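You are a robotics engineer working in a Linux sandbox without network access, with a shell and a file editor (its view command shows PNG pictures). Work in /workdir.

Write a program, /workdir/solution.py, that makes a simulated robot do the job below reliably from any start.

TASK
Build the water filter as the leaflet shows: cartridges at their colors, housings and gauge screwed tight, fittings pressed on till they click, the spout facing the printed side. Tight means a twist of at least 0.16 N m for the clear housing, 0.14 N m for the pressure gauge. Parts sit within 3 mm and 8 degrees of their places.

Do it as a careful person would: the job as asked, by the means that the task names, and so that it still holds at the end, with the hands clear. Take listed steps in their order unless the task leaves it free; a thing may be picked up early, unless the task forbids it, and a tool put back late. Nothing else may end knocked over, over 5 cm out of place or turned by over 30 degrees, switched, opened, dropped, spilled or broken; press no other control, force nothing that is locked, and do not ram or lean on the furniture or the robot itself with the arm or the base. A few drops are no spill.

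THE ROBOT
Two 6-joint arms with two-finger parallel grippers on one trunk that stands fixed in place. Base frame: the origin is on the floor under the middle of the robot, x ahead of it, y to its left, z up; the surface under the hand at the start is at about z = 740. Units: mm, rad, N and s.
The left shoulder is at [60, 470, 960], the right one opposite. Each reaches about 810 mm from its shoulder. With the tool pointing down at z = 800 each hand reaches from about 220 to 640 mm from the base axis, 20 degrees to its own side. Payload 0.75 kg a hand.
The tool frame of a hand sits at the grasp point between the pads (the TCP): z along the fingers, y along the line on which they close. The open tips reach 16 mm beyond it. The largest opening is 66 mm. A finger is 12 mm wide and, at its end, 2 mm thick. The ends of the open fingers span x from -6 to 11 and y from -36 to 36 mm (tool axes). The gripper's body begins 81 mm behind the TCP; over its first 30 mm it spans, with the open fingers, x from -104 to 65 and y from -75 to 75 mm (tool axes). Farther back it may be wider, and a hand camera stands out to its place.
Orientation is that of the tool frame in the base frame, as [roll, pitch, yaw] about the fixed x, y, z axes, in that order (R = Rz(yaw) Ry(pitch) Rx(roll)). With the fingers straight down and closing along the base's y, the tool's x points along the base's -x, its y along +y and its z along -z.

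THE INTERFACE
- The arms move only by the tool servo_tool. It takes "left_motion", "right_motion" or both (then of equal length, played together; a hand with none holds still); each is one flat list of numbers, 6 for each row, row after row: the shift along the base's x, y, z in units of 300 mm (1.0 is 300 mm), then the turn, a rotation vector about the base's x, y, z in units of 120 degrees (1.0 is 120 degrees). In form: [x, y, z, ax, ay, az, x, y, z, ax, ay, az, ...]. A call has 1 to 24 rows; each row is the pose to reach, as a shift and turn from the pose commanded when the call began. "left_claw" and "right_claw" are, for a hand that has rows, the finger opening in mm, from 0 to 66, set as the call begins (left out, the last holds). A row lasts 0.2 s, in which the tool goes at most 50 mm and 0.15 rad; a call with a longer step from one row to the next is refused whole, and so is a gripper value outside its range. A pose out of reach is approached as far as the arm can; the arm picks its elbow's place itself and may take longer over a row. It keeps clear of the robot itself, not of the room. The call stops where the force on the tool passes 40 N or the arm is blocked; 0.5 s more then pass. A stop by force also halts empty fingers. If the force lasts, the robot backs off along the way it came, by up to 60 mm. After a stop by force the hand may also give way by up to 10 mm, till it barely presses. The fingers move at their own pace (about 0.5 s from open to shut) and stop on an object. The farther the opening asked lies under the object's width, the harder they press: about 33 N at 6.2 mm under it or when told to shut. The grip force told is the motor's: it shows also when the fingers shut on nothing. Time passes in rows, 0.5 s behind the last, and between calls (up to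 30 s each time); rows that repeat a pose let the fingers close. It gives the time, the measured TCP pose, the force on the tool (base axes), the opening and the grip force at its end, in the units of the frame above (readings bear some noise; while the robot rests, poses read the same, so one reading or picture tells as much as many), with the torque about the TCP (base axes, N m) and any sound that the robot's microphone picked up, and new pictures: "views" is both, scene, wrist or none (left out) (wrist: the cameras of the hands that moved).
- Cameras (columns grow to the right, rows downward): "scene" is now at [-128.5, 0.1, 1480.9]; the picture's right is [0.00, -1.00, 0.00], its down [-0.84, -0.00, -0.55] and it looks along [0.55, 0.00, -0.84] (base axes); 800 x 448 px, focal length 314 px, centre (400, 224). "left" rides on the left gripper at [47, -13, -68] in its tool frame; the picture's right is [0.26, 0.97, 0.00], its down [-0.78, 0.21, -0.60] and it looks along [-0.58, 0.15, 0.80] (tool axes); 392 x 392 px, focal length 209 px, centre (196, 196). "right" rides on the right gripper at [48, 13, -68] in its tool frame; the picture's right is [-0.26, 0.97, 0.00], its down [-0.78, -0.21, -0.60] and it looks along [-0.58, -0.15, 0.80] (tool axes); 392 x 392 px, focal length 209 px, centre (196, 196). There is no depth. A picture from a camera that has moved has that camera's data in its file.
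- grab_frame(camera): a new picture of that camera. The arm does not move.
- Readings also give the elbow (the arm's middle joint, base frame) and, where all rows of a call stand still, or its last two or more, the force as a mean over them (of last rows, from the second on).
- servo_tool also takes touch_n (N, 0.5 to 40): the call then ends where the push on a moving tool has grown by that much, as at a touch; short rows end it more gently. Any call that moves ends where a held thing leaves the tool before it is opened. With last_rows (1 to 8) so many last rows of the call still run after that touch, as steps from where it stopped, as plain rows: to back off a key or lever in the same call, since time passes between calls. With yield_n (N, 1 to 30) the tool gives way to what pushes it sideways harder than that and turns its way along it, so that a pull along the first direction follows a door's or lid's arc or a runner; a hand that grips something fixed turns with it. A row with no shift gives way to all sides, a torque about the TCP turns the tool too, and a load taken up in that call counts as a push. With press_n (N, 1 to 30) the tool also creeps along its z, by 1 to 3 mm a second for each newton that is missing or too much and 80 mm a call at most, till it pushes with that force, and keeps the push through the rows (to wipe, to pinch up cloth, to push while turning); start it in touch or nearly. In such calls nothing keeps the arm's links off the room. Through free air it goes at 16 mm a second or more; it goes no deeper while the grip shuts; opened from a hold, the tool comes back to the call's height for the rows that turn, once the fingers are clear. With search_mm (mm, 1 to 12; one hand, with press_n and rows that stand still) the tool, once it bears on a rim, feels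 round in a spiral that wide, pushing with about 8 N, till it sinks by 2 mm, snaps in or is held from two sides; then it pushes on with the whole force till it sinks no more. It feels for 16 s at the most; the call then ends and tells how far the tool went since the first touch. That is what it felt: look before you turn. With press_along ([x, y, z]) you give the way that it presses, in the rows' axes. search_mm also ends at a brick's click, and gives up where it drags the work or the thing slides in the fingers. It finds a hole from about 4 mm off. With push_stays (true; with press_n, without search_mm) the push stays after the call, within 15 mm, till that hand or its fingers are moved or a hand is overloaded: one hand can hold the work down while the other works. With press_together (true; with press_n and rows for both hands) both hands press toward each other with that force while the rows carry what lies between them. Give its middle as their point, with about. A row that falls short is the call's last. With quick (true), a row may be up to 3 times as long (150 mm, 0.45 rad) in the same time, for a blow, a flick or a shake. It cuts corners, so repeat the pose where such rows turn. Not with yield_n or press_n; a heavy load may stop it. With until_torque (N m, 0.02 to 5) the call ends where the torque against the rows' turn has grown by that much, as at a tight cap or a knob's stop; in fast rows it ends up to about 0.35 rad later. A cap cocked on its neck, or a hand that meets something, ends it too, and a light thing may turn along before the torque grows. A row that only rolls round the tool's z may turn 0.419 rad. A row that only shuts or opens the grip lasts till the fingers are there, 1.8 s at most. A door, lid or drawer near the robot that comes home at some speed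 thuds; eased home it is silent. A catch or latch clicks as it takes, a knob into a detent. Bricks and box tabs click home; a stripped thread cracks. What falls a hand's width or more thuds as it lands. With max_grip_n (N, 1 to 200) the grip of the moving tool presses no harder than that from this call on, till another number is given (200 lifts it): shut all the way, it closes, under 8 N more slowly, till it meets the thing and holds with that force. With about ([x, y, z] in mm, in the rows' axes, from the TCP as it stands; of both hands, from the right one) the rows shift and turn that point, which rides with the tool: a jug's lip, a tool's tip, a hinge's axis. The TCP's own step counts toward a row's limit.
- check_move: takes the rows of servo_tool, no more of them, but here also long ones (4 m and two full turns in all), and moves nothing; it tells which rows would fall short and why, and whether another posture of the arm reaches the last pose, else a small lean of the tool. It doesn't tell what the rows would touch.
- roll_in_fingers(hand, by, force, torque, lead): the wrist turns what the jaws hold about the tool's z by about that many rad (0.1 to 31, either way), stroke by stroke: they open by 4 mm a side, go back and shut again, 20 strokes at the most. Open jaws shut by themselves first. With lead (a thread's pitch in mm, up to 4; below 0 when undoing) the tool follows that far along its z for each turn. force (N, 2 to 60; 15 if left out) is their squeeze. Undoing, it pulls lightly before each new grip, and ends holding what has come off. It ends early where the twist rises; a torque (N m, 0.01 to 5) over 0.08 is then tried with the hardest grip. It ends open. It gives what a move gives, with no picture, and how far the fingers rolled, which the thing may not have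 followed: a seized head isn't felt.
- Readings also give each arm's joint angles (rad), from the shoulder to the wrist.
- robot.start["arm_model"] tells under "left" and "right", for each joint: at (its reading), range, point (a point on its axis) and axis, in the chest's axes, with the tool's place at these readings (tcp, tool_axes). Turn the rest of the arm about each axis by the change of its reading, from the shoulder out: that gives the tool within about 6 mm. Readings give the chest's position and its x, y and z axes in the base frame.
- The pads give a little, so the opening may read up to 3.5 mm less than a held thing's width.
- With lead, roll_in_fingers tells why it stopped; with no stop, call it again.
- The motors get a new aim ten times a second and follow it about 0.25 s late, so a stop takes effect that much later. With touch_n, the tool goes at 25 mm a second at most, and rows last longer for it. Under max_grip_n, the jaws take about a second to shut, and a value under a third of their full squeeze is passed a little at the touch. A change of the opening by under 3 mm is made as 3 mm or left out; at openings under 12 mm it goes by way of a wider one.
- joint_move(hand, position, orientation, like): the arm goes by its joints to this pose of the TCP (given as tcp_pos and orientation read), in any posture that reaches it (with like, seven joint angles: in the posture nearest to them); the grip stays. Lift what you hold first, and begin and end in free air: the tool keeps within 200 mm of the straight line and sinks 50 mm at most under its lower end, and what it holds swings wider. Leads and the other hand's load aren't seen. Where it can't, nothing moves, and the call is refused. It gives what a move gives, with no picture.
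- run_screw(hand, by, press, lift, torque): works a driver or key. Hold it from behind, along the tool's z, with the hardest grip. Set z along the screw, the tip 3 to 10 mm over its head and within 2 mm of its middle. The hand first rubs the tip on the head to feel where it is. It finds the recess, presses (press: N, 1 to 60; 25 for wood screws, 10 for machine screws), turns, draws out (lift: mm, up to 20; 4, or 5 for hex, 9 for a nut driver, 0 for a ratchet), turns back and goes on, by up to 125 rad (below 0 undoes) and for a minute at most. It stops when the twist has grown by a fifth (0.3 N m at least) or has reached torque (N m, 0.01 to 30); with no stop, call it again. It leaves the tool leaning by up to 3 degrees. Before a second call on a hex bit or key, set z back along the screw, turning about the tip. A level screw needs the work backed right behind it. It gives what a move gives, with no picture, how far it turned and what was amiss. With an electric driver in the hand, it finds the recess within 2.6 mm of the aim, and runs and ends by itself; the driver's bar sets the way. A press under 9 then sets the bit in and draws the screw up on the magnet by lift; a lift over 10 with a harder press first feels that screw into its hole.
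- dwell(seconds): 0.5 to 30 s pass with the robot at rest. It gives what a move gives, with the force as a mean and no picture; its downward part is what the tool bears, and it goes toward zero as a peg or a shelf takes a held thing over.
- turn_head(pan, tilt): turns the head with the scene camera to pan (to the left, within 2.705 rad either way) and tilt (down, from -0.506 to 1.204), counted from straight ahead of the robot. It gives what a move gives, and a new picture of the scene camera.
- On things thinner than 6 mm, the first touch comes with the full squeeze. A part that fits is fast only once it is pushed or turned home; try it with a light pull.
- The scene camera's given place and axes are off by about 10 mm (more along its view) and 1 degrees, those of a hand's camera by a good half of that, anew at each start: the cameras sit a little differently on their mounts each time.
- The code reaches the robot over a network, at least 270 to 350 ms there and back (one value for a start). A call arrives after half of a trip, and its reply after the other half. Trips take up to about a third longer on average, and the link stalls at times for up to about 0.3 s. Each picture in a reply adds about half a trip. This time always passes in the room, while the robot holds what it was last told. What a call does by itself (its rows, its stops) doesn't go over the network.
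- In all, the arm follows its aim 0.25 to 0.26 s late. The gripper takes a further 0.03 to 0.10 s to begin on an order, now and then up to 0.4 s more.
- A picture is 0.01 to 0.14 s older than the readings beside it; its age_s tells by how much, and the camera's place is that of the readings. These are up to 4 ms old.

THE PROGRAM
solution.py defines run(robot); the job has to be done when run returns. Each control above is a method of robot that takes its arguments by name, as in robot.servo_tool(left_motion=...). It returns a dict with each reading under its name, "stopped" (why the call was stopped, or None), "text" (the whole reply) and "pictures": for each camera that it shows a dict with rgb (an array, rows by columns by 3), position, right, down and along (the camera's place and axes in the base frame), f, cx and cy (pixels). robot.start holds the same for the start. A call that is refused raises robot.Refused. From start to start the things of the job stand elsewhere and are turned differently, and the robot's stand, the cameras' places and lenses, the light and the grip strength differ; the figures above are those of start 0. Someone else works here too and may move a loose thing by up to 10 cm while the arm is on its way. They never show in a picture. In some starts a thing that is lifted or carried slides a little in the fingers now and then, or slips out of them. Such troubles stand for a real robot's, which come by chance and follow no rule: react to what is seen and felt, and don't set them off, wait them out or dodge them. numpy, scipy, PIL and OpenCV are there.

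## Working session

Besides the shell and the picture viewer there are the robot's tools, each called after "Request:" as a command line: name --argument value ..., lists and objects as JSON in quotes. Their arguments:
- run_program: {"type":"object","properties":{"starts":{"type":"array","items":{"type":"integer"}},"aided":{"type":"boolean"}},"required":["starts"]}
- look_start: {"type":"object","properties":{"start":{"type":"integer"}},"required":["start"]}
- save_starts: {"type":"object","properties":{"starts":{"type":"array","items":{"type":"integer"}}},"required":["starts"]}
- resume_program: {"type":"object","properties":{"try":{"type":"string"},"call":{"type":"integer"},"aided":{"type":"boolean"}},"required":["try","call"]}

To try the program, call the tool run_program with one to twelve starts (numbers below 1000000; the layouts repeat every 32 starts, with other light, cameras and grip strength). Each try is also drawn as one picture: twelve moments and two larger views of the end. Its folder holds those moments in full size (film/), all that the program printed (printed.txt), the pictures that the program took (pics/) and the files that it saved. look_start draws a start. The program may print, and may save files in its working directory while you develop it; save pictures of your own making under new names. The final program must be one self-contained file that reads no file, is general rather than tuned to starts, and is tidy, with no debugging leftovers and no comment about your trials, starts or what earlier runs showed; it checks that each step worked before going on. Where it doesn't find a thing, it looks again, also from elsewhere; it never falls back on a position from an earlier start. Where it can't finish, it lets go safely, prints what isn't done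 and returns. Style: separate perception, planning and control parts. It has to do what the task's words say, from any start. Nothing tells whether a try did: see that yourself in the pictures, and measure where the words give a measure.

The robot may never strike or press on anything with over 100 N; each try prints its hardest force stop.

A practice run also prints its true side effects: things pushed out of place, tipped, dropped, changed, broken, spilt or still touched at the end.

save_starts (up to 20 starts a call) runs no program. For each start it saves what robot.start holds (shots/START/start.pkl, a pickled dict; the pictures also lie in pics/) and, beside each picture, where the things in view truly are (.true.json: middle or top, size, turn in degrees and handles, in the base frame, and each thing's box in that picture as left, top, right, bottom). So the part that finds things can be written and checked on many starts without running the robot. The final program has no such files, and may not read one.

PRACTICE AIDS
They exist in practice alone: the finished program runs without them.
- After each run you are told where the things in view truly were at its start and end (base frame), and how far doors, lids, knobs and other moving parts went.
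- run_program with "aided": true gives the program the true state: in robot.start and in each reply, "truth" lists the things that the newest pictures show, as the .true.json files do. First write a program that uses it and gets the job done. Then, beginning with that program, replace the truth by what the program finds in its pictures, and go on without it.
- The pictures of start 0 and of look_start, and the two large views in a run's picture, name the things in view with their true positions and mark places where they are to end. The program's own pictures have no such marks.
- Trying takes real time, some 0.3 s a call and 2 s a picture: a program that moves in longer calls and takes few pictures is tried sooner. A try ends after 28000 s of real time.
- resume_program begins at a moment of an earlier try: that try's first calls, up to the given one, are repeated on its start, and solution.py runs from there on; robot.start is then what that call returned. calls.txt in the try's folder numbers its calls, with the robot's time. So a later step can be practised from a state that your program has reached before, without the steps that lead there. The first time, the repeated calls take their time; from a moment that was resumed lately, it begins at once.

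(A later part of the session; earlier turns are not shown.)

```bash
cd /workdir; cat src/20_view.py; cat dbg.txt; cat x_drop.py
```

```text
# ====================================================================================== perception

# Each material's colour next to that of the table: mean and deviation of (log brightness, red - blue, green excess).
MATERIALS = {
    'wood': ((-0.05, 0.0, 0.0), (0.25, 0.07, 0.025)),
    'white': ((0.70, -0.44, 0.01), (0.22, 0.08, 0.03)),
    'grey': ((0.20, -0.52, 0.0), (0.28, 0.08, 0.03)),
    'black': ((-0.72, -0.34, 0.0), (0.30, 0.12, 0.04)),
    'blue': ((-0.05, -1.35, -0.04), (0.25, 0.25, 0.06)),
    'red': ((-0.35, 0.55, -0.40), (0.35, 0.18, 0.09)),
    'green': ((-0.25, -0.73, 0.48), (0.33, 0.17, 0.11)),
    'orange': ((0.10, 0.78, 0.06), (0.35, 0.16, 0.06)),
    'brass': ((-0.15, 0.50, 0.22), (0.40, 0.25, 0.08)),
    'gleam': ((0.30, -0.32, 0.02), (0.35, 0.12, 0.03)),
    'mirror': ((0.25, -0.30, 0.02), (0.40, 0.13, 0.03)),
    'clear': ((0.20, -0.36, 0.01), (0.20, 0.09, 0.03)),
}
GLARING = ('white', 'gleam', 'mirror')
COLOUR_AXES = np.array([[1 / 3, 1, -0.5], [1 / 3, 0, 1], [1 / 3, -1, -0.5]], np.float32)
EDGE_WEIGHTS = np.array([0.7, 0.8, 0.9], np.float32)
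NEAR_PLANE = 10.0


def colour_of(rgb):
    return np.log(np.asarray(rgb, np.float32) + 12) @ COLOUR_AXES


@dataclass
class Fit:
    """A pose found from an outline, its covariance (own axes), and how much of the outline was really there."""
    pose: np.ndarray
    covariance: np.ndarray
    share: float
    points: int


class View:
    """One picture. `locate` gives its camera's pose; `screens` are (solid, pose) pairs of the robot that may show."""

    def __init__(self, picture, locate, screens):
        self.image = cv2.GaussianBlur(np.asarray(picture['rgb'], np.float32), (0, 0), 0.6)
        self.size = np.array(self.image.shape[1::-1])
        self.focal, self.centre = picture['f'], np.array([picture['cx'], picture['cy']]) - 0.5
        self.locate, self.camera = locate, locate()
        self._screens = [(solid, self.local(T)) for solid, T in screens]
        self.wood = None
        self.cover, self.known = np.ones(self.image.shape[:2], np.float32), {}
        self._likeness = {}

    @property
    def screens(self):
        return [(solid, self.camera @ T) for solid, T in self._screens]

    def local(self, T):
        return inverse(self.camera) @ T

    def project(self, local_points):
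        return local_points[..., :2] / np.maximum(local_points[..., 2:], 1e-6) * self.focal + self.centre

    def pixel(self, points):
        return self.project(carry(inverse(self.camera), points))

    def rays(self, pixels):
        return np.concatenate([(pixels - self.centre) / self.focal, np.ones(pixels.shape[:-1] + (1,))], -1)

    def on_plane(self, pixels, z):
        rays = self.rays(np.asarray(pixels, float)) @ self.camera[:3, :3].T
        return self.camera[:3, 3] + rays * ((z - self.camera[2, 3]) / np.minimum(rays[..., 2:], -1e-3))

    def contains(self, pixels, border=0):
        return ((pixels >= border) & (pixels <= self.size - 1 - border)).all(-1)

    def contour(self, solid, local_pose):
        """The corners of a solid's silhouette in order: in the camera's frame and in pixels."""
        points = carry(local_pose, solid.vertices)
        front = points[:, 2] >= NEAR_PLANE
        if not front.any():
            return None
        if not front.all():
            a, b = points[front][:, None], points[~front][None]
            cuts = a + (b - a) * (a[..., 2:] - NEAR_PLANE) / (a[..., 2:] - b[..., 2:])
            points = np.vstack([points[front], cuts.reshape(-1, 3)])
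        pixels = self.project(points)
        order = cv2.convexHull(pixels.astype(np.float32), returnPoints=False)[:, 0]
        return points[order], pixels[order]

    # ---- regions: which pixels look like a material, and where a shape matches them

    def paint(self, canvas, solid, local_pose, value, shrink=1, corner=(0, 0)):
        contour = self.contour(solid, local_pose)
        if contour is not None:
            pixels = (contour[1] + 0.5) / shrink - 0.5 - corner
            cv2.fillConvexPoly(canvas, (pixels.clip(-3e4, 3e4) * 16).round().astype(np.int32), value, shift=4)

    def mask(self, pieces, margin=0):
        canvas = np.zeros(self.cover.shape, np.uint8)
        for solid, T in pieces:
            self.paint(canvas, solid, self.local(T), 1)
        return cv2.dilate(canvas, np.ones((2 * margin + 1,) * 2, np.uint8)) > 0

    def ignore(self, mask):
        self.restore(self.cover * ~mask, self.known)

    def discount(self, pieces):
        """Where these pieces show, their own materials are no news."""
        self.restore(self.cover, {material: self.mask([piece for piece in pieces if piece[0].material == material], 2)
                                  for material in MATERIALS})

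    def restore(self, cover, known=None):
        self.cover, self.known = cover, known or {}
        self._likeness = {key: value for key, value in self._likeness.items() if key[1] is None}

    @cached_property
    def colours(self):
        return colour_of(self.image)

    def density(self, material):
        mean, deviation = np.array(MATERIALS[material], np.float32)
        off = (self.colours - self.wood - mean) / deviation
        if material in GLARING:
            off[..., 0] = np.minimum(off[..., 0], 0.5)
        return (1 + (off ** 2).sum(-1) / 12) ** -7.5

    def likeness(self, material, shrink=None):
        """How surely each pixel shows the material; when shrunk, ignored pixels count as nothing."""
        key = material, shrink
        if key not in self._likeness:
            if key == ('any', None):
                self._likeness[key] = np.ones_like(self.cover)
            elif shrink is None:
                own = self.density(material)
                self._likeness[key] = own / (own + (material != 'wood') * self.density('wood') + 0.02)
            else:
                news = np.where(self.known.get(material, False), 0, self.likeness(material) * self.cover)
                self._likeness[key] = cv2.resize(news, None, fx=1 / shrink, fy=1 / shrink, interpolation=cv2.INTER_AREA)
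        return self._likeness[key]

    def match(self, solids, T, reach):
        """Slides the shape by up to `reach` pixels; gives the best score (1 is perfect) and the pixel shift."""
        local = self.local(T)
        corners = carry(local, np.vstack([solid.vertices for solid in solids]))
        pixels = self.project(corners).clip(-60, self.size + 60)
        extent = np.ptp(pixels, axis=0)
        if corners[:, 2].min() < NEAR_PLANE or extent.min() < 1:
            return -1.0, np.zeros(2)
        shrink = 2 ** int(np.clip(np.log2(np.sqrt(extent.prod()) / 28), 0, 3))
        corner = np.floor(pixels.min(0) / shrink).astype(int) - 4
        width, height = (extent / shrink).astype(int) + 10
        materials = sorted({solid.material for solid in solids})
        labels = np.zeros((2 * height, 2 * width), np.uint8)
        centres = carry(T, np.array([solid.vertices.mean(0) for solid in solids]))
        for k in np.lexsort((-length(centres - self.camera[:3, 3]), np.round(centres[:, 2] / 3))):
            self.paint(labels, solids[k], local, materials.index(solids[k].material) + 1, shrink / 2, 2 * corner)
        steps = int(reach / shrink) + 1
        window = (int(width + 2 * steps), int(height + 2 * steps))
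        shift = np.array([[1, 0, steps - corner[0]], [0, 1, steps - corner[1]]], float)

        def correlate(image, template):
            small = cv2.resize(4 * template.astype(np.float32), (width, height), interpolation=cv2.INTER_AREA)
            return cv2.matchTemplate(cv2.warpAffine(image, shift, window, flags=cv2.INTER_NEAREST), small, cv2.TM_CCORR)

        scores, whole = 0.0, np.zeros(labels.shape)
        for k, material in enumerate(materials, 1):
            inside = (labels == k).astype(np.uint8)
            if material != 'mask' and inside.any():
                around = cv2.dilate(inside, np.ones((11, 11), np.uint8)) * (labels == 0)
                weight = np.sqrt(inside.sum())
                scores += correlate(self.likeness(material, shrink),
                                    inside / weight - around * weight / max(around.sum(), 5 * weight))
                whole += inside / weight
        if not whole.any():
            return -1.0, np.zeros(2)
        scores /= 0.2 * whole.sum() + 0.8 * np.maximum(correlate(self.likeness('any', shrink), whole), 0.4 * whole.sum())
        _, best, _, place = cv2.minMaxLoc(scores)
        return best, (np.array(place) - steps) * shrink

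    def slide(self, kind, rest, spot, reach):
        """Best match of a thing resting near `spot`: its score and its spot."""
        score, shift = self.match(kind.look(rest), spot @ kind.rests[rest], reach)
        middle = carry(spot @ kind.rests[rest], kind.middle)
        return score, pose(*(self.on_plane(self.pixel(middle) + shift, middle[2]) - middle)) @ spot

    def search(self, kind, centre, radius, yaws=None, tumbled=False, allowed=lambda point: True):
        """The best places for a thing on the table within `radius` of `centre`: (score, rest, spot)."""
        gap = 0.17 * length(self.camera[:3, 3] - (*centre, TABLE_Z))
        steps = np.arange(-round(radius / gap), round(radius / gap) + 1) * gap
        points = np.array([(centre[0] + dx, centre[1] + dy, TABLE_Z) for dx, dy in product(steps, steps)
                           if np.hypot(dx, dy) <= radius + gap / 2])
        evidence = cv2.dilate(sum(cv2.blur(self.likeness(material, 1), (3, 3)) for material in
                                  {solid.material for solid in kind.solids} - {'mask'}), np.ones((65, 65), np.uint8))
        found = []
        for point, pixel in zip(points, self.pixel(points)):
            if self.contains(pixel, -25) and evidence[tuple(pixel.clip(0, self.size - 1).astype(int)[::-1])] > 0.4:
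                reach = self.focal * min(radius, 0.6 * gap) / length(self.camera[:3, 3] - point)
                for rest in range(len(kind.rests) if tumbled else kind.usual):
                    for yaw in kind.yaws(kind.rests[rest]) if yaws is None else yaws:
                        found.append((*self.slide(kind, rest, on_table(*point[:2], yaw), reach), rest))
        found.sort(key=lambda item: -item[0])
        best = []
        for _, spot, rest in found:
            crowd = sum(length(spot[:2, 3] - other[:2, 3]) < 20 for _, _, other in best)
            if crowd < 4 and len(best) < 24 and length(spot[:2, 3] - centre) < radius + 15 and allowed(spot[:3, 3]):
                score, spot = self.slide(kind, rest, spot, 3)
                best.append((score, rest, spot))
        return sorted(best, key=lambda item: -item[0])

    # ---- edges: the exact pose of a shape from its outline

    def first_hits(self, pieces, pixels):
        """For each pixel the index of the nearest of the pieces (solid, local pose), or -1."""
        rays = self.rays(pixels)
        depth, index = np.full(len(rays), np.inf), np.full(len(rays), -1)
        for k, (solid, T) in enumerate(pieces):
            points = carry(T, solid.vertices)
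            flat = points[:, :2] / np.maximum(points[:, 2:], 1e-3)
            near = np.flatnonzero(((rays[:, :2] >= flat.min(0)) & (rays[:, :2] <= flat.max(0))).all(1))
            if len(near):
                normals = solid.planes[:, :3] @ T[:3, :3].T
                slope = rays[near] @ normals.T + 1e-12
                crossing = (normals @ T[:3, 3] - solid.planes[:, 3]) / slope
                entry = np.where(slope < 0, crossing, 0).max(1)
                hit = (entry < np.where(slope > 0, crossing, np.inf).min(1)) & (entry < depth[near])
                depth[near[hit]], index[near[hit]] = entry[hit], k
        return index

    @staticmethod
    def is_opaque(solid, local_pose):
        """A clear tube mirrors when it is seen at a grazing angle."""
        if solid.material != 'clear':
            return True
        sight, axis = carry(local_pose, solid.vertices.mean(0)), local_pose[:3, :3] @ solid.axis
        return abs(sight @ axis) > 0.8 * length(sight)

    def outline(self, solids, T, others):
        """Visible outline points: in the thing's frame, in pixels, their normals and the colour step across them.

        At the edge of a mirror the step is not known beforehand (NaN).
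        """
        local = self.local(T)
        pieces = [(solid, local) for solid in solids if self.is_opaque(solid, local)]
        samples = [(np.zeros(0, int), np.zeros((0, 3)), np.zeros((0, 2)), np.zeros((0, 2)))]
        for k, (solid, _) in enumerate(pieces):
            contour = self.contour(solid, local) if solid.sharp else None
            if contour is None:
                continue
            corners, pixels = contour
            sides = np.roll(pixels, -1, 0) - pixels
            lengths = length(sides) + 1e-9
            ends = np.cumsum(lengths)
            along = np.arange(1.2, ends[-1], 2.5)
            i = np.searchsorted(ends, along)
            share = (1 - (ends[i] - along) / lengths[i])[:, None]
            a, b = corners[i], np.roll(corners, -1, 0)[i]
            points = ((1 - share) * a / a[:, 2:] + share * b / b[:, 2:]) / ((1 - share) / a[:, 2:] + share / b[:, 2:])
            sample = (np.full(len(i), k), points, pixels[i] + share * sides[i], sides[i, ::-1] * (1, -1) / lengths[i, None])
            samples.append([column[self.contains(sample[2], 4)] for column in sample])
        owner, points, pixels, normals = map(np.concatenate, zip(*samples))
        pieces += [(solid, self.local(place)) for solid, place in others if self.is_opaque(solid, self.local(place))]
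        hits = self.first_hits(pieces, np.vstack([pixels + normals * step for step in (-2, -0.7, 0.7, 3)])).reshape(4, -1)
        names = np.array([solid.material for solid, _ in pieces] + ['white' if solids[0].material == 'wood' else 'wood'])
        names = np.where(names == 'clear', 'mirror', names)
        colours = np.array([MATERIALS.get(name, MATERIALS['wood'])[0] for name in names]) * EDGE_WEIGHTS
        step = colours[hits[2]] - colours[hits[1]]
        mirror = (names[hits[1]] == 'mirror') & (names[hits[2]] != 'mirror')
        good = ((hits[1] == owner) & ((length(step) > 0.15) | mirror) & (names[hits[::2]] == names[hits[1::2]]).all(0)
                & (names[hits] != 'mask').all(0))
        step[mirror] = np.nan
        return carry(inverse(local), points[good]), pixels[good], normals[good], step[good]

    def edge_offsets(self, pixels, normals, steps, reach):
        """How far along each normal the expected colour step really lies, and how clear it is."""
        offsets = np.arange(-reach - 2, reach + 2.01, 0.5)
        grid = pixels[:, None] + normals[:, None] * offsets[:, None]
        grids = [(grid + side * (normals[:, ::-1] * (-1, 1))[:, None]).astype(np.float32) for side in (-1, 0, 1)]
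        rgb = sum(cv2.remap(self.image, g[..., 0], g[..., 1], cv2.INTER_LINEAR, borderMode=cv2.BORDER_REPLICATE)
                  for g in grids) / 3
        colours = colour_of(rgb) * EDGE_WEIGHTS
< truncated lines 280-289 >
...m(1),
                ((clarity[rows, best] * (merit[rows, best - 1] > 0) - 0.06) / 0.2).clip(0, 1))

    def evidence(self, solids, T, others, reach):
        """For each outline point: how it shifts across the outline with the pose, where the edge is, and how clear."""
        points, pixels, normals, steps = self.outline(solids, T, others)
        if len(points) < 6:
            return np.zeros((0, 6)), np.zeros(0), np.zeros(0)
        local = self.local(T)
        seen = carry(local, points)
        pull = (self.focal / seen[:, 2:] * np.c_[normals, -(normals * seen[:, :2]).sum(1) / seen[:, 2]]) @ local[:3, :3]
        return np.c_[pull, np.cross(points, pull)], *self.edge_offsets(pixels, normals, steps, reach)

    def fit(self, solids, expected, covariance, others=(), **options):
        return fit_outline([(self, others)], solids, expected, covariance, **options)


def fit_outline(sights, solids, expected, covariance, start=None, reaches=(8, 5, 3, 2.5), tries=1, enough=0.88):
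    """Fits the outline of solids, given their expected pose and its covariance in their own axes.

    `sights` are views, each with the other pieces that may show in it. While too little of the outline is met, the fit
    starts anew from a jittered pose.
    """
    best, dice = None, np.random.default_rng(0)
    start = expected if start is None else start
    jitter = np.linalg.inv(np.linalg.inv(covariance) + np.linalg.inv(spread(6, 4)))
    for attempt in range(tries):
        offset = dice.multivariate_normal(np.zeros(6), jitter) * (attempt > 0)
        fit = converge(sights, solids, expected, covariance, start @ twist(offset), reaches)
        if best is None or fit.share > best.share:
            best = fit
        if best.share >= enough:
            break
    return best


def converge(sights, solids, expected, covariance, T, reaches):
    prior = np.linalg.inv(covariance)
    for reach in reaches:
        J, offsets, clarity = map(np.concatenate, zip(*(view.evidence(solids, T, others, reach) for view, others in sights)))
        if not len(J):
            return Fit(expected, covariance, 0.0, 0)
        error, move = between(expected, T), np.zeros(6)
        for scale in np.geomspace(reach, max(reach / 5, 0.6), 6):
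            weights = clarity / (1 + ((offsets - J @ move) / scale) ** 2) ** 2 / max(scale, 1) ** 2
            information = J.T @ (J * weights[:, None]) + prior
            move = np.linalg.solve(information, J.T @ (weights * offsets) - prior @ error)
        T = T @ twist(move)
    good = (np.abs(offsets - J @ move) < 1) & (clarity > 0.2)
    return Fit(T, np.linalg.inv(information), good.mean(), int(good.sum()))


def match_in_space(views, solids, T, middle, reach):
    """Slides a shape by up to `reach` mm in each view; gives its score and its pose where the lines of sight meet."""
    centre, across, scores = carry(T, middle), [], []
    origins = np.array([view.camera[:3, 3] for view in views])
    for view, origin in zip(views, origins):
        score, shift = view.match(solids, T, view.focal * reach / length(centre - origin))
        ray = view.camera[:3, :3] @ view.rays(view.pixel(centre) + shift)
        across.append(np.eye(3) - np.outer(ray, ray) / (ray @ ray))
        scores.append(score)
    across = np.array(across)
    step = np.linalg.solve(across.sum(0) + 0.002 * np.eye(3), np.einsum('vij,vj->i', across, origins - centre))
    miss = length(np.einsum('vij,vj->vi', across, origins - centre - step)).mean()
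    return np.mean(scores) - miss / 40, pose(*step) @ T


# ---------------- DEBUG TAIL
import pickle as _pk, time as _tm, traceback as _tb, os as _os, builtins as _bi
np.set_printoptions(precision=1, suppress=True, linewidth=200)
_OUT = None
def wrapped(angle): return (angle + np.pi) % (2 * np.pi) - np.pi
def say(*a): _bi.print(*a, file=_OUT, flush=True)
_NAMES = {'blue cap': 'blue centering cap', 'spout': 'chrome spout'}
_S = dict(job=None, n=0, truth=[], pic=0, t0=0)
def _truth(kind, p):
    T = [t for t in _S['truth'] if t['name'] == _NAMES.get(kind.name, kind.name)]
    return min(T, key=lambda t: length(np.array(t['centre']) - p)) if T else None
def _terr(kind, T):
    c = carry(T, (0, 0, kind.height / 2)); t = _truth(kind, c)
    if t is None or length(np.array(t['centre']) - c) > 60: return 'notruth'
    return 'est-true %s tilt %s/%.0f' % (c - t['centre'] - _S.get('off', 0), t.get('tilt'), np.arccos(np.clip(T[2, 2], -1, 1)) / DEG)
def _wrap(cls, name, after=None, before=None):
    f = getattr(cls, name)
    def g(*a, **k):
        if before: before(*a, **k)
        r = f(*a, **k)
        if after: after(r, *a, **k)
        return r
    setattr(cls, name, staticmethod(g) if isinstance(cls.__dict__[name], staticmethod) else g)
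def _state():
    w = _S['job'].world; c = w.calibration
    return dict(cal=(c.state.copy(), c.covariance.copy(), c.mounts), table=w.table.pose, leaflet=w.leaflet.pose, base=w.base.pose,
                parts=[(t.pose, t.rest, t.doubt, None if t.mount is None else t.mount.copy()) for t in w.parts], wood=dict(w.wood), tumbled=w.tumbled)
def _call(r, link, control, **k):
    _S['n'] += 1
    if r.get('truth'): _S['truth'] = r['truth']
    if r.get('heard'): say('      heard', r['heard'])
    if r.get('stopped'): say('      STOP', r['stopped'][:90])
    if 'out of reach' in r['text']: say('      REACH', [l for l in r['text'].split('\n') if 'out of reach' in l])
    if r.get('pictures') and _S['job']:
        _S['pic'] += 1; _pk.dump((r, _state()), open('p%03d.pkl' % _S['pic'], 'wb'))
_wrap(Link, 'call', _call)
def _sent(r, a, *x, **k):
    with open('c.txt', 'a') as f: _bi.print(_S['n'], a.hand[0], *(a.command / DEG).round(3), *(a.q / DEG).round(3), *a.read('ft_force'), *a.read('wrist_torque'), a.width, file=f)
_wrap(Arm, 'send', _sent)
def _at(): return '[%d p%d %.0fs]' % (_S['n'], _S['pic'], _tm.time() - _S['t0'])
def _fs(f): return 'FAIL' if f is None else 'share %.2f n%d' % (f.share, f.points)
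_wrap(World, 'refine', lambda r, w, v, t, rad: say('    refine p%d' % _S['pic'], t.kind.name, 'r%.0f' % rad, 'ok' if r else 'FAIL', _fs(_S.get('fit')), t.spot[:2, 3], 'rest', t.rest, _terr(t.kind, t.pose)))
_wrap(World, 'measure', lambda r, w, v, t, c: say('    measure p%d' % _S['pic'], t.kind.name, 'ok' if r else 'FAIL', _fs(_S['fit']), '%s %s' % (between(_S['mp'], _S['fit'].pose) / np.repeat((1, DEG), 3), _terr(t.kind, _S['fit'].pose))), lambda w, v, t, c: _S.update(mp=t.pose))
_wrap(World, 'sits', lambda r, w, v, p: say('    sits', r, _at()))
_wrap(World, 'caught', lambda r, w, v, p: say('    caught', _fs(r), between(w.base.pose @ p.seat, r.pose) / np.repeat((1, DEG), 3)))
_wrap(World, 'measure_held', lambda r, w, v, t, c: say('    held p%d' % _S['pic'], t.kind.name, _fs(r), '' if r is None else '%s %s' % (between(t.pose, r.pose) / np.repeat((1, DEG), 3), _terr(t.kind, r.pose))))
def _ob(w, *a, **k): _S['b'] = w.calibration.base
def _oa(r, w, v, *a, **k):
    t = _truth(BASE, w.base.pose[:3, 3]); b = w.base.pose
    if r and t and length(v.camera[:3, 3] - b[:3, 3]) < 500: _S['off'] = np.r_[b[:2, 3] - t['centre'][:2], 0]
    if not _S.get('quiet'): say('    base p%d' % _S['pic'], _fs(_S.get('fit')) if r else 'FAIL ' + _fs(_S.get('fit')), 'moved', between(_S['b'], b)[[0, 1, 5]] / (1, 1, DEG), '' if t is None else 'est-true %s %.1f' % (b[:2, 3] - t['centre'][:2], wrapped(heading(b) - t['yaw'] * DEG) / DEG))
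_wrap(World, 'observe_base', _oa, _ob)
_wrap(View, 'fit', lambda r, *a, **k: _S.update(fit=r))
_wrap(World, 'calibrate', lambda r, *a: (_S.update(quiet=0), say('  calibrated', r, _at())), lambda *a: _S.update(quiet=1))
def _db(w, *a): _S['miss'] = w.missing()
_wrap(World, 'discover', lambda r, w, *a: _S['miss'] and say('    discover p%d' % _S['pic'], [(t.kind.name, None if t.pose is None else t.spot[:2, 3].round().tolist()) for t in _S['miss']] if len(_S['miss']) < 9 else [t.kind.name for t in w.missing()]), _db)
def _mv(j, t, m):
    T = t.pose @ m.turn @ m.grasp.tool
    say('  pick', t.kind.name, m.hand, 'cost %.1f' % m.cost, 'grasp', grasps_of(t.kind).index(m.grasp), 'w', m.grasp.width, 'lean %.0f>%.0f' % (lean(T) / DEG, lean(m.target @ m.grasp.tool) / DEG), 'to', m.target[:2, 3], 'rest', m.rest, _at())
_wrap(Job, 'pick', None, _mv)
_wrap(Job, 'close_on', lambda r, j, a, T, g: say('    gripped w %.1f err' % a.width, a.error(T, PAD) / np.repeat((1, DEG), 3), 'q', (a.q / DEG).round(), _at()))
def _snap(j, p):
    say('STEP', p, 'part' if p.part else '', 'seen' * int(p.seen), 'fixed' * int(p.fixed), _at())
    _pk.dump((_state(), [(None if q.part is None else j.world.parts.index(q.part), q.fixed, q.seen) for q in j.places], {h: (a.command, a.bias, a.drag) for h, a in j.arms.items()}), open('s%d.pkl' % _S['n'], 'wb'))
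_wrap(Job, 'advance', None, _snap)
_wrap(Job, 'drag', lambda r, j, way, h, g: say('    dragged', between(way[-1], j.world.base.pose) / np.repeat((1, DEG), 3), _at()), lambda j, way, h, g: say('  drag', h, way[0][:2, 3], way[-1][:2, 3], 'turn %.0f' % (wrapped(heading(way[-1]) - heading(way[0])) / DEG), 'lean %.0f' % (lean(g.tool) / DEG), _at()))
_wrap(Arm, 'enter', lambda r, a, T, p, *d: say('    enter left %.1f' % r, a.error(T, p) / np.repeat((1, DEG), 3), 'F %.1f' % a.bearing(), 'q', (a.q / DEG).round(), _at()))
_wrap(Arm, 'glide', lambda r, a, T, p, *x: say('    glide left %.1f' % r, a.error(T, p) / np.repeat((1, DEG), 3), 'F %.1f' % a.bearing(), _at()))
_wrap(Job, 'press', lambda r, j, a, *x: say('    press', j.link.clicked, 'dz %.1f F %.1f' % (a.tool[2, 3] - _S['z'], a.bearing()), 'ft', a.read('ft_force'), _at()), lambda j, a, *x: _S.update(z=a.tool[2, 3]))
_wrap(Job, 'tighten', lambda r, a: say('    tighten', r, 'tw %.2f' % a.twisting(), 'M', a.read('wrist_torque')[2], 'turn %.1f' % ((a.q[5] - _S['z']) / DEG), 'total %.2f' % (_S.pop('roll', 0) / 2 / np.pi), _at()), lambda a: _S.update(z=a.q[5]))
_wrap(Arm, 'roll', lambda r, a, ang, *x, **k: k and _S.update(roll=_S.get('roll', 0) + a.q[5] - _S['q6']), lambda a, *x, **k: _S.update(q6=a.q[5]))
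def print(*a): say('!!', *a, _at()); _bi.print(*a)
def run(robot):
    global _OUT
    _OUT = open('t.txt', 'w'); _S['t0'] = _tm.time()
    try:
        job = _S['job'] = MAKE(robot)
        SETUP(job)
        job.run()
    except Exception:
        say(_tb.format_exc()); _bi.print('CRASH')
def SETUP(job): pass

def MAKE(robot): return Job(robot)
def _resumed(robot, file):
    d = _pk.load(open('/workdir/runs/' + file, 'rb'))
    st = d[1] if '/p' in file else d[0]
    W = World.__new__(World); c = W.calibration = Calibration.__new__(Calibration); c.state, c.covariance, c.mounts = st['cal']
    W.table = Thing(TABLE, st['table']); W.leaflet = Thing(LEAFLET, st['leaflet']); W.base = Thing(BASE, st['base']); W.refuted = []; W.wood = st['wood']; W.tumbled = st.get('tumbled', False)
    W.parts = [Thing(k, *p) for k, p in zip(PARTS, st['parts'])]
    init = World.__init__; World.__init__ = lambda self, start: self.__dict__.update(W.__dict__)
    job = Job(robot); World.__init__ = init
    if '/s' in file:
        for p, (i, *f) in zip(job.places, d[1]): p.part, p.fixed, p.seen = None if i is None else job.world.parts[i], bool(f[0] and p.fixing), f[-1]
        for h, a in job.arms.items(): a.bias, a.drag = d[2][h][1:]
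        job.survey = lambda: True
    return job

def SETUP(job):
    world, dice = job.world, np.random.default_rng(int(_os.getcwd().split('start')[-1]))
    def drop(kind, over_base):
        things = [t for t in world.loose(kind) if t.rest is not None and not hasattr(t, 'dropped')]
        if not things: return
        place = job.place_of(things[0])
        thing, move = job.plan(things, place, None)
        if move is None: return say('no move', kind.name)
        job.scout(thing, move)
        thing, move = job.plan([thing], place, None)
        if move is None: return say('no move', kind.name)
        before = [t['centre'] for t in job.link.overview()['truth'] if t['name'] == _NAMES.get(kind.name, kind.name)]
        load = job.pick(thing, move); arm = load.arm; thing.dropped = True
        goal = arm.posture(raised(load.tool_for(move.target), 20 if move.rest is not None else place.entry - place.release + 15))
        way = job.planner.route(arm.hand, arm.q, goal, job.planner.relief(thing), arm.width, carry(load.held, kind.skin))
        rows = arm.subdivide([arm.q, *way])
        k = min(int(dice.integers(4, 9)), len(rows) - 3)
        if over_base:
            gaps = base_gaps(world.base.pose[None], np.array([(world.calibration.tool(arm.hand, q) @ load.held)[:3, 3] for q in rows]))[0]
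            if gaps.min() < -15: k = min(int(np.flatnonzero(gaps < -15)[0]), len(rows) - 3)
        arm.follow(rows[:k])
        at = load.pose[:3, 3]
        arm.send([q + arm.edge(q, 0 * EVERY_JOINT) for q in rows[k:k + 2]], claw=min(66, arm.width + 10), max_grip_n=200)
        thing.pose = None
        job.recover()
        view = world.view(job.link.overview(), 'scene'); world.find_base(view); first = _S['pic']
        now = [t for t in _S['truth'] if t['name'] == _NAMES.get(kind.name, kind.name)]
        others = [carry(t.pose, (0, 0, kind.height / 2)) for t in world.loose(kind)]
        now = [t for t in now if all(length(np.array(t['centre']) - c) > 12 for c in others)]
        t = min(now, key=lambda t: length(np.array(t['centre'][:2]) - at[:2])) if now else None
        point = np.array(t['centre']) if t else np.r_[at[:2], TABLE_Z]
        if point[2] < 700: return say('DROP', kind.name, 'fell off', at, point)
        thing.pose, thing.rest = on_table(*point[:2]), 0
        looks = [job.planner.overlook(point, (230, 330))] + job.planner.glances(point)[:1]
        thing.pose = None
        views = []
        for found in filter(None, looks):
            thing.pose = on_table(*point[:2]); job.travel(job.use(found[0]), found[1], 66); thing.pose = None
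            views.append(job.look(job.arms[found[0]]))
        thing.pose, world.tumbled = on_table(*point[:2]), True
        ok = bool(views) and world.refine(views[0], thing, 70 if t is None else 30)
        say('DROP', kind.name, world.parts.index(thing), 'p%d-%d' % (first, _S['pic']), 'from', at, 'to', t and (t['centre'], t.get('tilt'), t['yaw']), 'gap %.0f' % base_gaps(world.base.pose[None], point[None])[0, 0], 'found', ok, thing.rest)
        world.tumbled = False; thing.doubt = 5
    def go():
        job.persist(job.survey, 3); job.persist(lambda: job.take_stock() or True, 3)
        _snap(job, job.places[0]); say('STOCK missing', [t.kind.name for t in world.missing()], [(t.kind.name, _terr(t.kind, t.pose)) for t in world.loose() if 'notruth' in _terr(t.kind, t.pose)])
        kinds = [RED_CAP, KNOB, GAUGE, CAP, ELBOW, SEAL, CAP, CARTRIDGES[int(dice.integers(3))], HOUSING, SPOUT]
        for n, kind in enumerate(kinds + [[SEAL, CAP, HOUSING, *CARTRIDGES][k] for k in dice.permutation(6)[:2]]):
            try: drop(kind, n >= len(kinds) or dice.random() < 0.15)
            except Mishap as m: say('mishap', m); job.recover()
    job.run = go
```

```bash
cd /workdir; cat ed.py dv.py; cat t52.py; cat t50.py | head -50; cat t44.py; cat t17.py
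```

```text
def sub(f,a,b,n=1):
    f='/workdir/src/'+f; s=open(f).read(); assert s.count(a)>=1,(f,a); open(f,'w').write(s.replace(a,b,n))
def span(f,a,b,new):
    f='/workdir/src/'+f; s=open(f).read(); i=s.index(a); j=s.index(b,i) if b else len(s); open(f,'w').write(s[:i]+new+s[j:])
import os,pickle,glob,time,sys
os.system('python3 /workdir/build.py')
from wf import *
np.set_printoptions(precision=2,suppress=True,linewidth=170)
def data(s): return pickle.load(open(glob.glob(f'/workdir/runs/02[34]_start{s}/log.pkl')[0],'rb'))
def campose(p): return frame(np.array([p['right'],p['down'],p['along']]).T,p['position'])
def tr(L,name): return [t for t in L[2]['o']['truth'] if t['name']==name]
def draw(view,items,z=2,rot=False,txt=''):
    "items: (solids,T,others)"
    im=cv2.resize(view.image[:,:,::-1].clip(0,255).astype(np.uint8),None,fx=z,fy=z,interpolation=cv2.INTER_CUBIC)
    for solids,T,oth in items:
        P,px,n,st=view.outline(solids,T,oth)
        if not len(P): continue
        d,c=view.edge_offsets(px,n,st,2.5)
        for p,g in zip(px,(abs(d)<1)&(c>.2)): cv2.circle(im,tuple(int(round(v)) for v in (p+.5)*z-.5),1 if z>1.4 else 0,(0,255,0) if g else (0,0,255),-1)
    if rot: im=im[::-1,::-1].copy()
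    cv2.putText(im,txt,(4,14),0,.45,(0,255,255)); return im
def sheet(ims,cols,out='/workdir/v/a.png'):
    ims=list(ims)
    while len(ims)%cols: ims.append(np.zeros_like(ims[0]))
    cv2.imwrite(out,np.vstack([np.hstack(ims[i:i+cols]) for i in range(0,len(ims),cols)]))
def getcal(s):
    cal=Calibration.__new__(Calibration); cal.state,cal.covariance,cal.mounts=pickle.load(open('/workdir/cals.pkl','rb'))[s]; return cal
def sview(cal,L):
    p=L[2]['o']['pictures']['scene']; v=View(p,cal.scene_camera(p))
    v.wood=np.median(v.colours[v.mask([(box((350,700),(-450,450),(739,740),'wood'),np.eye(4))])],0); return v
def restore(st):
    W=World.__new__(World); c=W.calibration=Calibration.__new__(Calibration); c.state,c.covariance,c.mounts=st['cal']
    W.table=Thing(TABLE,st['table']); W.leaflet=Thing(LEAFLET,st['leaflet']); W.base=Thing(BASE,st['base']); W.refuted=[]; W.wood=st['wood']; W.tumbled=st.get('tumbled',False)
    W.parts=[Thing(k,*p) for k,p in zip(PARTS,st['parts'])]; return W
def rundir(r): return glob.glob('/workdir/runs/%s'%(r if '_' in str(r) else '%03d_*'%int(r)))[0]
def pic(r,n):
    o,st=pickle.load(open(rundir(r)+'/p%03d.pkl'%n,'rb')); W=restore(st); return W,W.view(o,list(o['pictures'])[0]),o
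def snap(r,n):
    st,pl,a=pickle.load(open(rundir(r)+'/s%d.pkl'%n,'rb')); W=restore(st); P=leaflet_steps()
    for p,(i,*f) in zip(P,pl): p.part,p.fixed,p.seen=None if i is None else W.parts[i],bool(f[0] and p.fixing),f[-1]
    return W,P
def park(h): return PARKED[h]

def wrapped(angle): return (angle + np.pi) % (2 * np.pi) - np.pi
def crop(v,items,centre,half=40,z=5,txt=''):
    im=draw(v,items,z); p=((v.pixel(np.asarray(centre,float))+.5)*z).astype(int); h=half*z
    im=cv2.copyMakeBorder(im,h,h,h,h,0); p=p.clip(0,np.array(im.shape[1::-1])-2*h)
    c=im[p[1]:p[1]+2*h,p[0]:p[0]+2*h].copy()
    if v.size[0]<500: c=c[::-1,::-1].copy()
    cv2.putText(c,txt,(2,12),0,.42,(0,255,255)); return c
def truths(o,kind): return [t for t in o['truth'] if t['name']=={'blue cap':'blue centering cap','spout':'chrome spout'}.get(kind.name,kind.name)]
from t50 import *
ims=[]
sel=sys.argv[1]
for r,K,i,a,b,at,t in drops():
    if not t: continue
    on=abs(t[0][2]-740-{0:K.height/2,1:min(K.radius,K.height/2 if K is SPOUT else 99)}[int(20<t[1]<160)])>3 and K not in (ELBOW,SPOUT) or 3<t[1]%90<80 and K is not SPOUT
    if b-a<2 or (sel=='on')!=bool(on): continue
    W,v,o=pic(r,a+1); W,_,o2=pic(r,b); W.tumbled=True; V=[W.view(x,list(x['pictures'])[0]) for x in (o,o2)]
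    th=W.parts[i]; p=np.array(t[0])+(15,-20,0); p[2]=740+(35 if on else 15); th.pose,th.rest=on_table(*p[:2]),0
    t0=time.time(); fs=[]; ask=W.askew
    W.askew=lambda *x: fs.append(ask(*x)) or fs[-1]
    ok=W.identify(V,th,p); c=carry(th.pose,K.middle)
    ang=np.arccos(np.dot(*[(x.camera[:3,3]-c)/length(x.camera[:3,3]-c) for x in V]))/DEG
    print(r[9:],K.name,t,'ok',ok,'rest',th.rest,(c-t[0]).round(0),'tilt %.0f'%(np.arccos(th.pose[2,2])/DEG),'ang %.0f'%ang,['%.2f %d'%(f.share,f.points) for f in fs],'%.0fs'%(time.time()-t0),flush=True)
    if on: ims+=[crop(x,[(K.solids,th.pose,W.pieces([th])+x.screens)],t[0],48,2,r[9:]) for x in V]
if ims: sheet(ims,8)
from dv import *
import re
def drops():
    out=[]
    for f in sorted(glob.glob('runs/037_start*/t.txt')):
        for l in open(f):
            m=re.match(r'DROP (.*?) (\d+) p(\d+)-(\d+) from \[(.*?)\] to (.*) gap (\S+) found',l)
            if m: out.append((f.split('/')[1],PARTS[int(m[2])],int(m[2]),int(m[3]),int(m[4]),np.array(m[5].split(),float),eval(m[6])))
    return out
if __name__=='__main__':
    ims=[]
    for r,K,i,a,b,at,t in drops():
        if t and K in (CAP,RED_CAP,KNOB,GAUGE) and (t[1]>20 or (K is CAP and r[-2:] in('23','26'))):
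            for n in range(a+1,b+1):
                W,v,o=pic(r,n); ims.append(crop(v,[],t[0],32,3,'%s %d t%d d%.0f'%(r[9:],n,t[1],length(v.camera[:3,3]-t[0]))))
    sheet(ims,8)
from dv import *
f=sorted(glob.glob('runs/035_start19/s*.pkl'))[0]
W,P=snap('035_start19',int(f.split('/s')[-1][:-4])); pl=Planner(W)
t=[t for t in W.parts if t.kind is ELBOW][0]; print(t.spot[:3,3],heading(t.spot)/DEG,t.rest,t.doubt,carry(inverse(W.leaflet.pose),t.spot[:3,3]))
for d in range(-90,91,10):
    T=t.spot@rot_z(d*DEG)@ELBOW.rests[t.rest]
    print(d,[int(np.isfinite(pl.grasp_costs(ELBOW,T[None],R)).sum()) for R in (pl.relief(t),Relief(W.leaflet.pieces),Relief([]))],end='; ')
from t9 import *
import t9
def why(W,P,th):
    out=[]
    for name,rel in(('all',P.relief(th)),('noleaf',P.relief(th,W.leaflet)),('onlyleaf',Relief(W.leaflet.pieces)),('none',Relief([]))):
        c=P.grasp_costs(th.kind,th.kind.alike(th.pose),rel); out.append('%s %d/%.1f'%(name,np.isfinite(c).sum(),c.min()))
    print('    WHY',th.kind.name,th.spot[:2,3],round(heading(th.spot)/DEG),'rest',th.rest,out,'obst',(lambda o:o and (o.kind.name,o.spot[:2,3]))(P.obstacle(th)),'leafx',carry(inverse(W.leaflet.pose),th.spot[:3,3])[:2])
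od=t9.do
def do(W,P,th,pl,post,keep=None):
    if th.kind is SPOUT: print('    spout at',th.spot[:2,3],round(heading(th.spot)/DEG),'rest',th.rest)
    o,ok=od(W,P,th,pl,post,keep)
    if not ok: why(W,P,th)
    return o,ok
t9.do=do; t9.V=False
for s in sys.argv[1:]: t9.sim(int(s))
```

```bash
cd /workdir; cat src/00_geometry.py src/10_models.py src/22_calibration.py
```

```text
"""Builds the three-stage water filter with two arms, as its leaflet shows.

The file has five parts: models (shapes and arm kinematics), perception (what is where), planning
(which hand, which grasp, which way), control (moving the soft arms precisely) and the job itself.
Lengths are in mm, angles in rad, forces in N; poses are 4x4 matrices.
"""
from dataclasses import dataclass, field
from functools import cache, cached_property
from itertools import product

import cv2
import numpy as np
from scipy.optimize import nnls
from scipy.spatial import ConvexHull
from scipy.spatial.transform import Rotation

DEG = np.pi / 180
TABLE_Z = 740.0
HANDS = ('left', 'right')


# ======================================================================================== geometry

def pose(x=0.0, y=0.0, z=0.0):
    """A pure shift; like the turns below it takes arrays and then gives arrays of poses."""
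    out = np.zeros(np.broadcast(x, y, z).shape + (4, 4)) + np.eye(4)
    out[..., 0, 3], out[..., 1, 3], out[..., 2, 3] = x, y, z
    return out


def _turn(angle, i, j):
    out = np.zeros(np.shape(angle) + (4, 4)) + np.eye(4)
    out[..., i, i] = out[..., j, j] = np.cos(angle)
    out[..., j, i] = np.sin(angle)
    out[..., i, j] = -out[..., j, i]
    return out


def rot_x(angle):
    return _turn(angle, 1, 2)


def rot_y(angle):
    return _turn(angle, 2, 0)


def rot_z(angle):
    return _turn(angle, 0, 1)


def frame(axes, origin):
    out = np.eye(4)
    out[:3, :3], out[:3, 3] = axes, origin
    return out


def inverse(T):
    return np.linalg.inv(T)


def carry(T, points):
    """Points given in the frame T, expressed in its parent frame."""
    return np.asarray(points, float) @ np.swapaxes(T[..., :3, :3], -1, -2) + (
        T[..., None, :3, 3] if np.ndim(points) > 1 else T[..., :3, 3])


def rotation_vector(R):
    return Rotation.from_matrix(R[:3, :3]).as_rotvec()


def twist(six):
    """The pose with the given shift and rotation vector."""
    return frame(cv2.Rodrigues(np.array(six[3:], float))[0], six[:3])


def between(A, B):
    """Shift and rotation vector that lead from A to B, in the axes of A."""
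    step = inverse(A) @ B
    return np.r_[step[:3, 3], rotation_vector(step)]


def blend(A, B, share):
    return A @ twist(between(A, B) * share)


def raised(T, height):
    return pose(z=height) @ T


def backed(T, distance):
    return T @ pose(z=-distance)


def on_table(x, y, yaw=0.0):
    return pose(x, y, TABLE_Z) @ rot_z(yaw)


def heading(T):
    return np.arctan2(T[..., 1, 0], T[..., 0, 0])


def length(vectors):
    return np.linalg.norm(vectors, axis=-1)


def spread(shift, turn):
    """Covariance of a small pose error from its deviations in mm and in degrees."""
    return np.diag(np.r_[np.ones(3) * shift, np.ones(3) * turn * DEG] ** 2)


def covariance_at(T, covariance):
    """A pose's covariance as it shows in the frame T that is fixed to it."""
    R = T[:3, :3].T
    A = np.block([[R, R @ np.cross(T[:3, 3], np.eye(3))], [0 * R, R]])
    return A @ covariance @ A.T


# ========================================================================================== models

SHOULDER = {'left': pose(60, 470, 960), 'right': pose(60, -470, 960)}
JOINT_SIGN = {'left': np.array([-1, 1, 1, -1, 1, -1]), 'right': np.ones(6)}
JOINT_LOW = np.array([-3.054, -1.815, 0.035, -3.054, -1.832, -3.054])
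JOINT_HIGH = np.array([3.054, 1.2217, 3.106, 3.054, 2.199, 3.054])
ELBOW_OFFSET, LINK, HAND_LENGTH = 60.0, 300.0, 200.0
MAX_OPENING = 66.0


def links(q):
    """Frames of the six links and of the tool, seen from the shoulder."""
    q = np.moveaxis(np.asarray(q), -1, 0)
    waist = rot_z(q[0])
    upper = waist @ rot_y(q[1])
    fore = upper @ pose(ELBOW_OFFSET, 0, LINK) @ rot_y(q[2])
    roll = fore @ pose(z=LINK) @ rot_z(q[3])
    pitch = roll @ rot_y(q[4])
    hand = pitch @ rot_z(q[5])
    return waist, upper, fore, roll, pitch, hand, hand @ pose(z=HAND_LENGTH)


def forward(q):
    return links(q)[-1]


def solve_arm(T):
    """Joint angles (elbow up, wrist bent down) for tool poses seen from the shoulder; NaN out of reach."""
    wrist = T[..., :3, 3] - HAND_LENGTH * T[..., :3, 2]
    upper, offset = np.hypot(ELBOW_OFFSET, LINK), np.arctan2(ELBOW_OFFSET, LINK)
    cosine = (length(wrist) ** 2 - upper ** 2 - LINK ** 2) / (2 * upper * LINK)
    bend = np.arccos(np.where(np.abs(cosine) <= 1, cosine, np.nan))
    q1 = np.arctan2(wrist[..., 1], wrist[..., 0])
    q2 = (np.arctan2(length(wrist[..., :2]), wrist[..., 2]) - offset
          - np.arctan2(LINK * np.sin(bend), upper + LINK * np.cos(bend)))
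    q3 = bend + offset
    M = rot_y(-q2 - q3) @ rot_z(-q1) @ T
    return np.stack([q1, q2, q3, np.arctan2(M[..., 1, 2], M[..., 0, 2]), np.arccos(np.clip(M[..., 2, 2], -1, 1)),
                     np.arctan2(M[..., 2, 1], -M[..., 2, 0])], -1)


def joint_axes(q):
    frames = links(q)
    axes = np.array([F[:3, k] for F, k in zip(frames, (2, 1, 1, 2, 1, 2))])
    return axes, np.array([F[:3, 3] for F in frames[:6]]), frames


def jacobian(q, point=(0, 0, 0)):
    """Shift of a point of the tool, and turn of the tool, for each joint's motion."""
    axes, origins, frames = joint_axes(q)
    return np.vstack([np.cross(axes, carry(frames[-1], point) - origins).T, axes.T])


def gravity_torques(q):
    axes, origins, frames = joint_axes(q)
    torques = np.zeros(6)
    for kg, link, centre in ((0.79, 1, (20, 0, 227)), (0.74, 2, (0, 0, 186)), (0.115, 4, (0, 0, 45)),
                             (0.75, 5, (-10, 0, 100))):
        moments = np.cross(carry(frames[link], centre) - origins, (0, 0, -9.81e-3 * kg))
        torques[:link + 1] += (axes * moments).sum(1)[:link + 1]
    return torques


@dataclass(eq=False)
class Solid:
    """A convex piece of a thing. Only sharp ones have an outline that can be measured."""
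    vertices: np.ndarray
    material: str
    sharp: bool = True

    @cached_property
    def planes(self):
        return np.unique(ConvexHull(self.vertices).equations.round(5), axis=0)

    @cached_property
    def axis(self):
        """The direction in which it is longest."""
        return np.linalg.svd(self.vertices - self.vertices.mean(0), full_matrices=False)[2][0]

    def moved(self, T):
        return Solid(carry(T, self.vertices), self.material, self.sharp)


def box(xs, ys, zs, material, sharp=True):
    return Solid(np.array(list(product(xs, ys, zs)), float), material, sharp)


def drum(radius, bottom, top, material, chamfer=0.0, x=0.0, y=0.0, sharp=True, sides=32):
    """An upright cylinder whose upper edge may be chamfered."""
    rings = [(bottom, radius), (top - chamfer, radius)] + [(top, radius - chamfer)] * (chamfer > 0)
    angles = np.arange(sides) * 2 * np.pi / sides
    scale = 2 / (1 + np.cos(np.pi / sides))
    return Solid(np.array([(x + scale * r * np.cos(a), y + scale * r * np.sin(a), z) for z, r in rings for a in angles]),
                 material, sharp)


def rod(radius, start, end, material, chamfer=0.0):
    """A cylinder between two points (x, z) of the xz plane."""
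    step = np.subtract(end, start)
    upright = drum(radius, 0, length(step), material, chamfer, sides=16)
    return upright.moved(pose(start[0], 0, start[1]) @ rot_y(np.arctan2(*step)))


def surface_points(solids, gap):
    """Points all over the solids, about `gap` apart; corners come first."""
    points = [solid.vertices for solid in solids]
    for solid in solids:
        for corners in solid.vertices[ConvexHull(solid.vertices).simplices]:
            n = int(np.ptp(corners, axis=0).max() / gap * 1.5) + 1
            points.append(np.array([(i, j, n - i - j) for i in range(n + 1) for j in range(n + 1 - i)]) @ corners / n)
    points = np.vstack(points)
    return points[np.unique(np.round(points / gap), axis=0, return_index=True)[1]]


def finger_solids(opening):
    """The ends of both fingers in the tool frame, and masks for their upper parts."""
    tip = [(8.5, 0, 16.4), (-1.3, 0, 16.4), (8.5, 1.8, 16.4), (-1.3, 2, 16.4), (13, 2, -8), (-9.3, 2.2, -8),
           (13, 11, -8), (-9.3, 11, -8), (18.7, 4, -32), (-18.3, 4.6, -32), (18.7, 22, -32), (-18.3, 19, -32)]
    root = [(x, y, z) for xs, ys, z in (((-20, 22), (1, 22), -24), ((-32, 34), (1, 32), -44), ((-30, 32), (1, 34), -62))
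            for x in xs for y in ys]
    return [Solid((np.array(corners) + (0, opening / 2, 0)) * (1, side, 1), material, material != 'mask')
            for corners, material in ((tip, 'black'), (root, 'mask')) for side in (-1, 1)]


HAND_BODY = [box((-36, 30), (-78, 78), (-110, -70), 'mask'), box((-114, -36), (-24, 24), (-150, -92), 'mask'),
             drum(15, -27, 27, 'mask', sides=12).moved(pose(50, 0, -82) @ rot_x(np.pi / 2)),
             drum(38, -245, -110, 'mask', sides=8)]
TCP = np.zeros(3)
PAD = np.array([3.6, 0, 11.0])
FINGERTIP = np.array([3.6, 0, 16.4])

PLATE_TOP, BOSS_TOP, POST_TOP, PORT_TOP = 26.0, 40.0, 70.0, 39.0
POSTS = [(x, 28.0) for x in (-88.0, 0.0, 88.0)]
PORTS = [(x, -44.0) for x in (-124.0, -62.0, 0.0, 62.0, 124.0)]


def base_solids():
    plate = [(sx * (150 - inset), sy * (68 - inset), z) for sx in (-1, 1) for sy in (-1, 1)
             for z, inset in ((3, 1.5), (4.5, 0), (PLATE_TOP - 1.5, 0), (PLATE_TOP, 1.5))]
    return ([Solid(np.array(plate), 'white')]
            + [box((x - 34, x + 34), (-22, -6), (PLATE_TOP, PLATE_TOP + 0.1), colour)
               for x, colour in ((0, 'black'), (88, 'orange'))]
            + [drum(23, PLATE_TOP, BOSS_TOP, 'white', 0, *post) for post in POSTS]
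            + [drum(5.9, BOSS_TOP, POST_TOP, 'grey', 2, *post) for post in POSTS]
            + [drum(4.9, PLATE_TOP, PORT_TOP, 'brass' if k == 1 else 'grey', 1.5, *port) for k, port in enumerate(PORTS)])


def tool_reading(reading, hand):
    return frame(Rotation.from_euler('xyz', reading[hand + '_orientation']).as_matrix(), reading[hand + '_tcp_pos'])


def joint_reading(reading, hand):
    """Joint angles, taken from the tool pose because that is given more finely than they are."""
    given = np.delete(reading[hand + '_joint angles'], 2) * JOINT_SIGN[hand]
    fine = solve_arm(inverse(SHOULDER[hand]) @ tool_reading(reading, hand))
    return fine if np.abs(fine - given).max() < 0.02 else given


def camera_reading(picture):
    return frame(np.array([picture['right'], picture['down'], picture['along']]).T, picture['position'])


class Calibration:
    """Kalman filter over the errors of arms and cameras, and over the pose of the filter base that reveals them.

    Per arm: offsets of six joints, of the camera on its mount and of the shoulder.
    """
    ARM = np.r_[np.array([0.7, 0.5, 0.5, 2.5, 2.5, 2.5]) * DEG, 4, 4, 7, np.full(3, 0.7 * DEG),
                7, 5, 1.5, 0.3 * DEG, 0.3 * DEG, 1e-5]
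    PRIOR = np.r_[ARM, ARM, 8, 8, 20, np.full(3, 0.9 * DEG), 60, 60, 0.2]
    FIRST = {'left': 0, 'right': 18}
    SCENE, BASE = slice(36, 42), slice(42, 45)

    def __init__(self, start):
        self.mounts = {hand: inverse(tool_reading(start, hand)) @ camera_reading(start['pictures'][hand]) for hand in HANDS}
        self.state = np.zeros(len(self.PRIOR))
        self.forget()

    def forget(self):
        self.covariance = np.diag(self.PRIOR ** 2)

    def loosen_base(self, shift, turn, spot=None):
        """The base may have moved by about that much (mm, degrees), maybe to a known spot."""
        if spot is not None:
            self.state[self.BASE] = *spot[:2, 3], heading(spot)
        self.covariance[self.BASE, self.BASE] += np.diag([shift, shift, turn * DEG]) ** 2

    def _six(self, hand, group):
        return self.state[self.FIRST[hand] + 6 * group:][:6]

    def shoulder(self, hand):
        return SHOULDER[hand] @ twist(self._six(hand, 2))

    def tool(self, hand, q):
        """Where the tool truly is when the joints read q."""
        return self.shoulder(hand) @ forward(q + self._six(hand, 0))

    def joints(self, hand, T):
        """What the joints read when the tool truly is at T."""
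        return solve_arm(inverse(self.shoulder(hand)) @ T) - self._six(hand, 0)

    def mount(self, hand):
        return self.mounts[hand] @ twist(self._six(hand, 1))

    def camera(self, hand, q):
        return self.tool(hand, q) @ self.mount(hand)

    def scene_camera(self, picture):
        return camera_reading(picture) @ twist(self.state[self.SCENE])

    @property
    def base(self):
        return on_table(*self.state[self.BASE])

    def sensitivity(self, predict):
        """How the pose that `predict` gives changes with each number of the state."""
        state, first, columns = self.state, predict(), []
        for step in np.diag(self.PRIOR * 1e-3):
            self.state = state + step
            columns.append(between(first, predict()) / step.sum())
        self.state = state
        return np.array(columns).T

    def observe(self, view, solids, predict, noise, least_share, **options):
        """Fits solids whose pose before the camera `predict` gives, and learns from the fit if it is a good one."""
        A = self.sensitivity(predict)
        expected, doubt = view.camera @ predict(), A @ self.covariance @ A.T + noise
        fit = view.fit(solids, expected, doubt, **options)
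        surprise = between(expected, fit.pose)
        if fit.share < least_share or fit.points < 40 or surprise @ np.linalg.solve(doubt, surprise) > 60:
            return None
        gain = self.covariance @ A.T @ np.linalg.inv(doubt)
        self.state = self.state + gain @ surprise
        self.covariance = self.covariance - gain @ (doubt - fit.covariance) @ gain.T
        view.camera = view.locate()
        return fit
```

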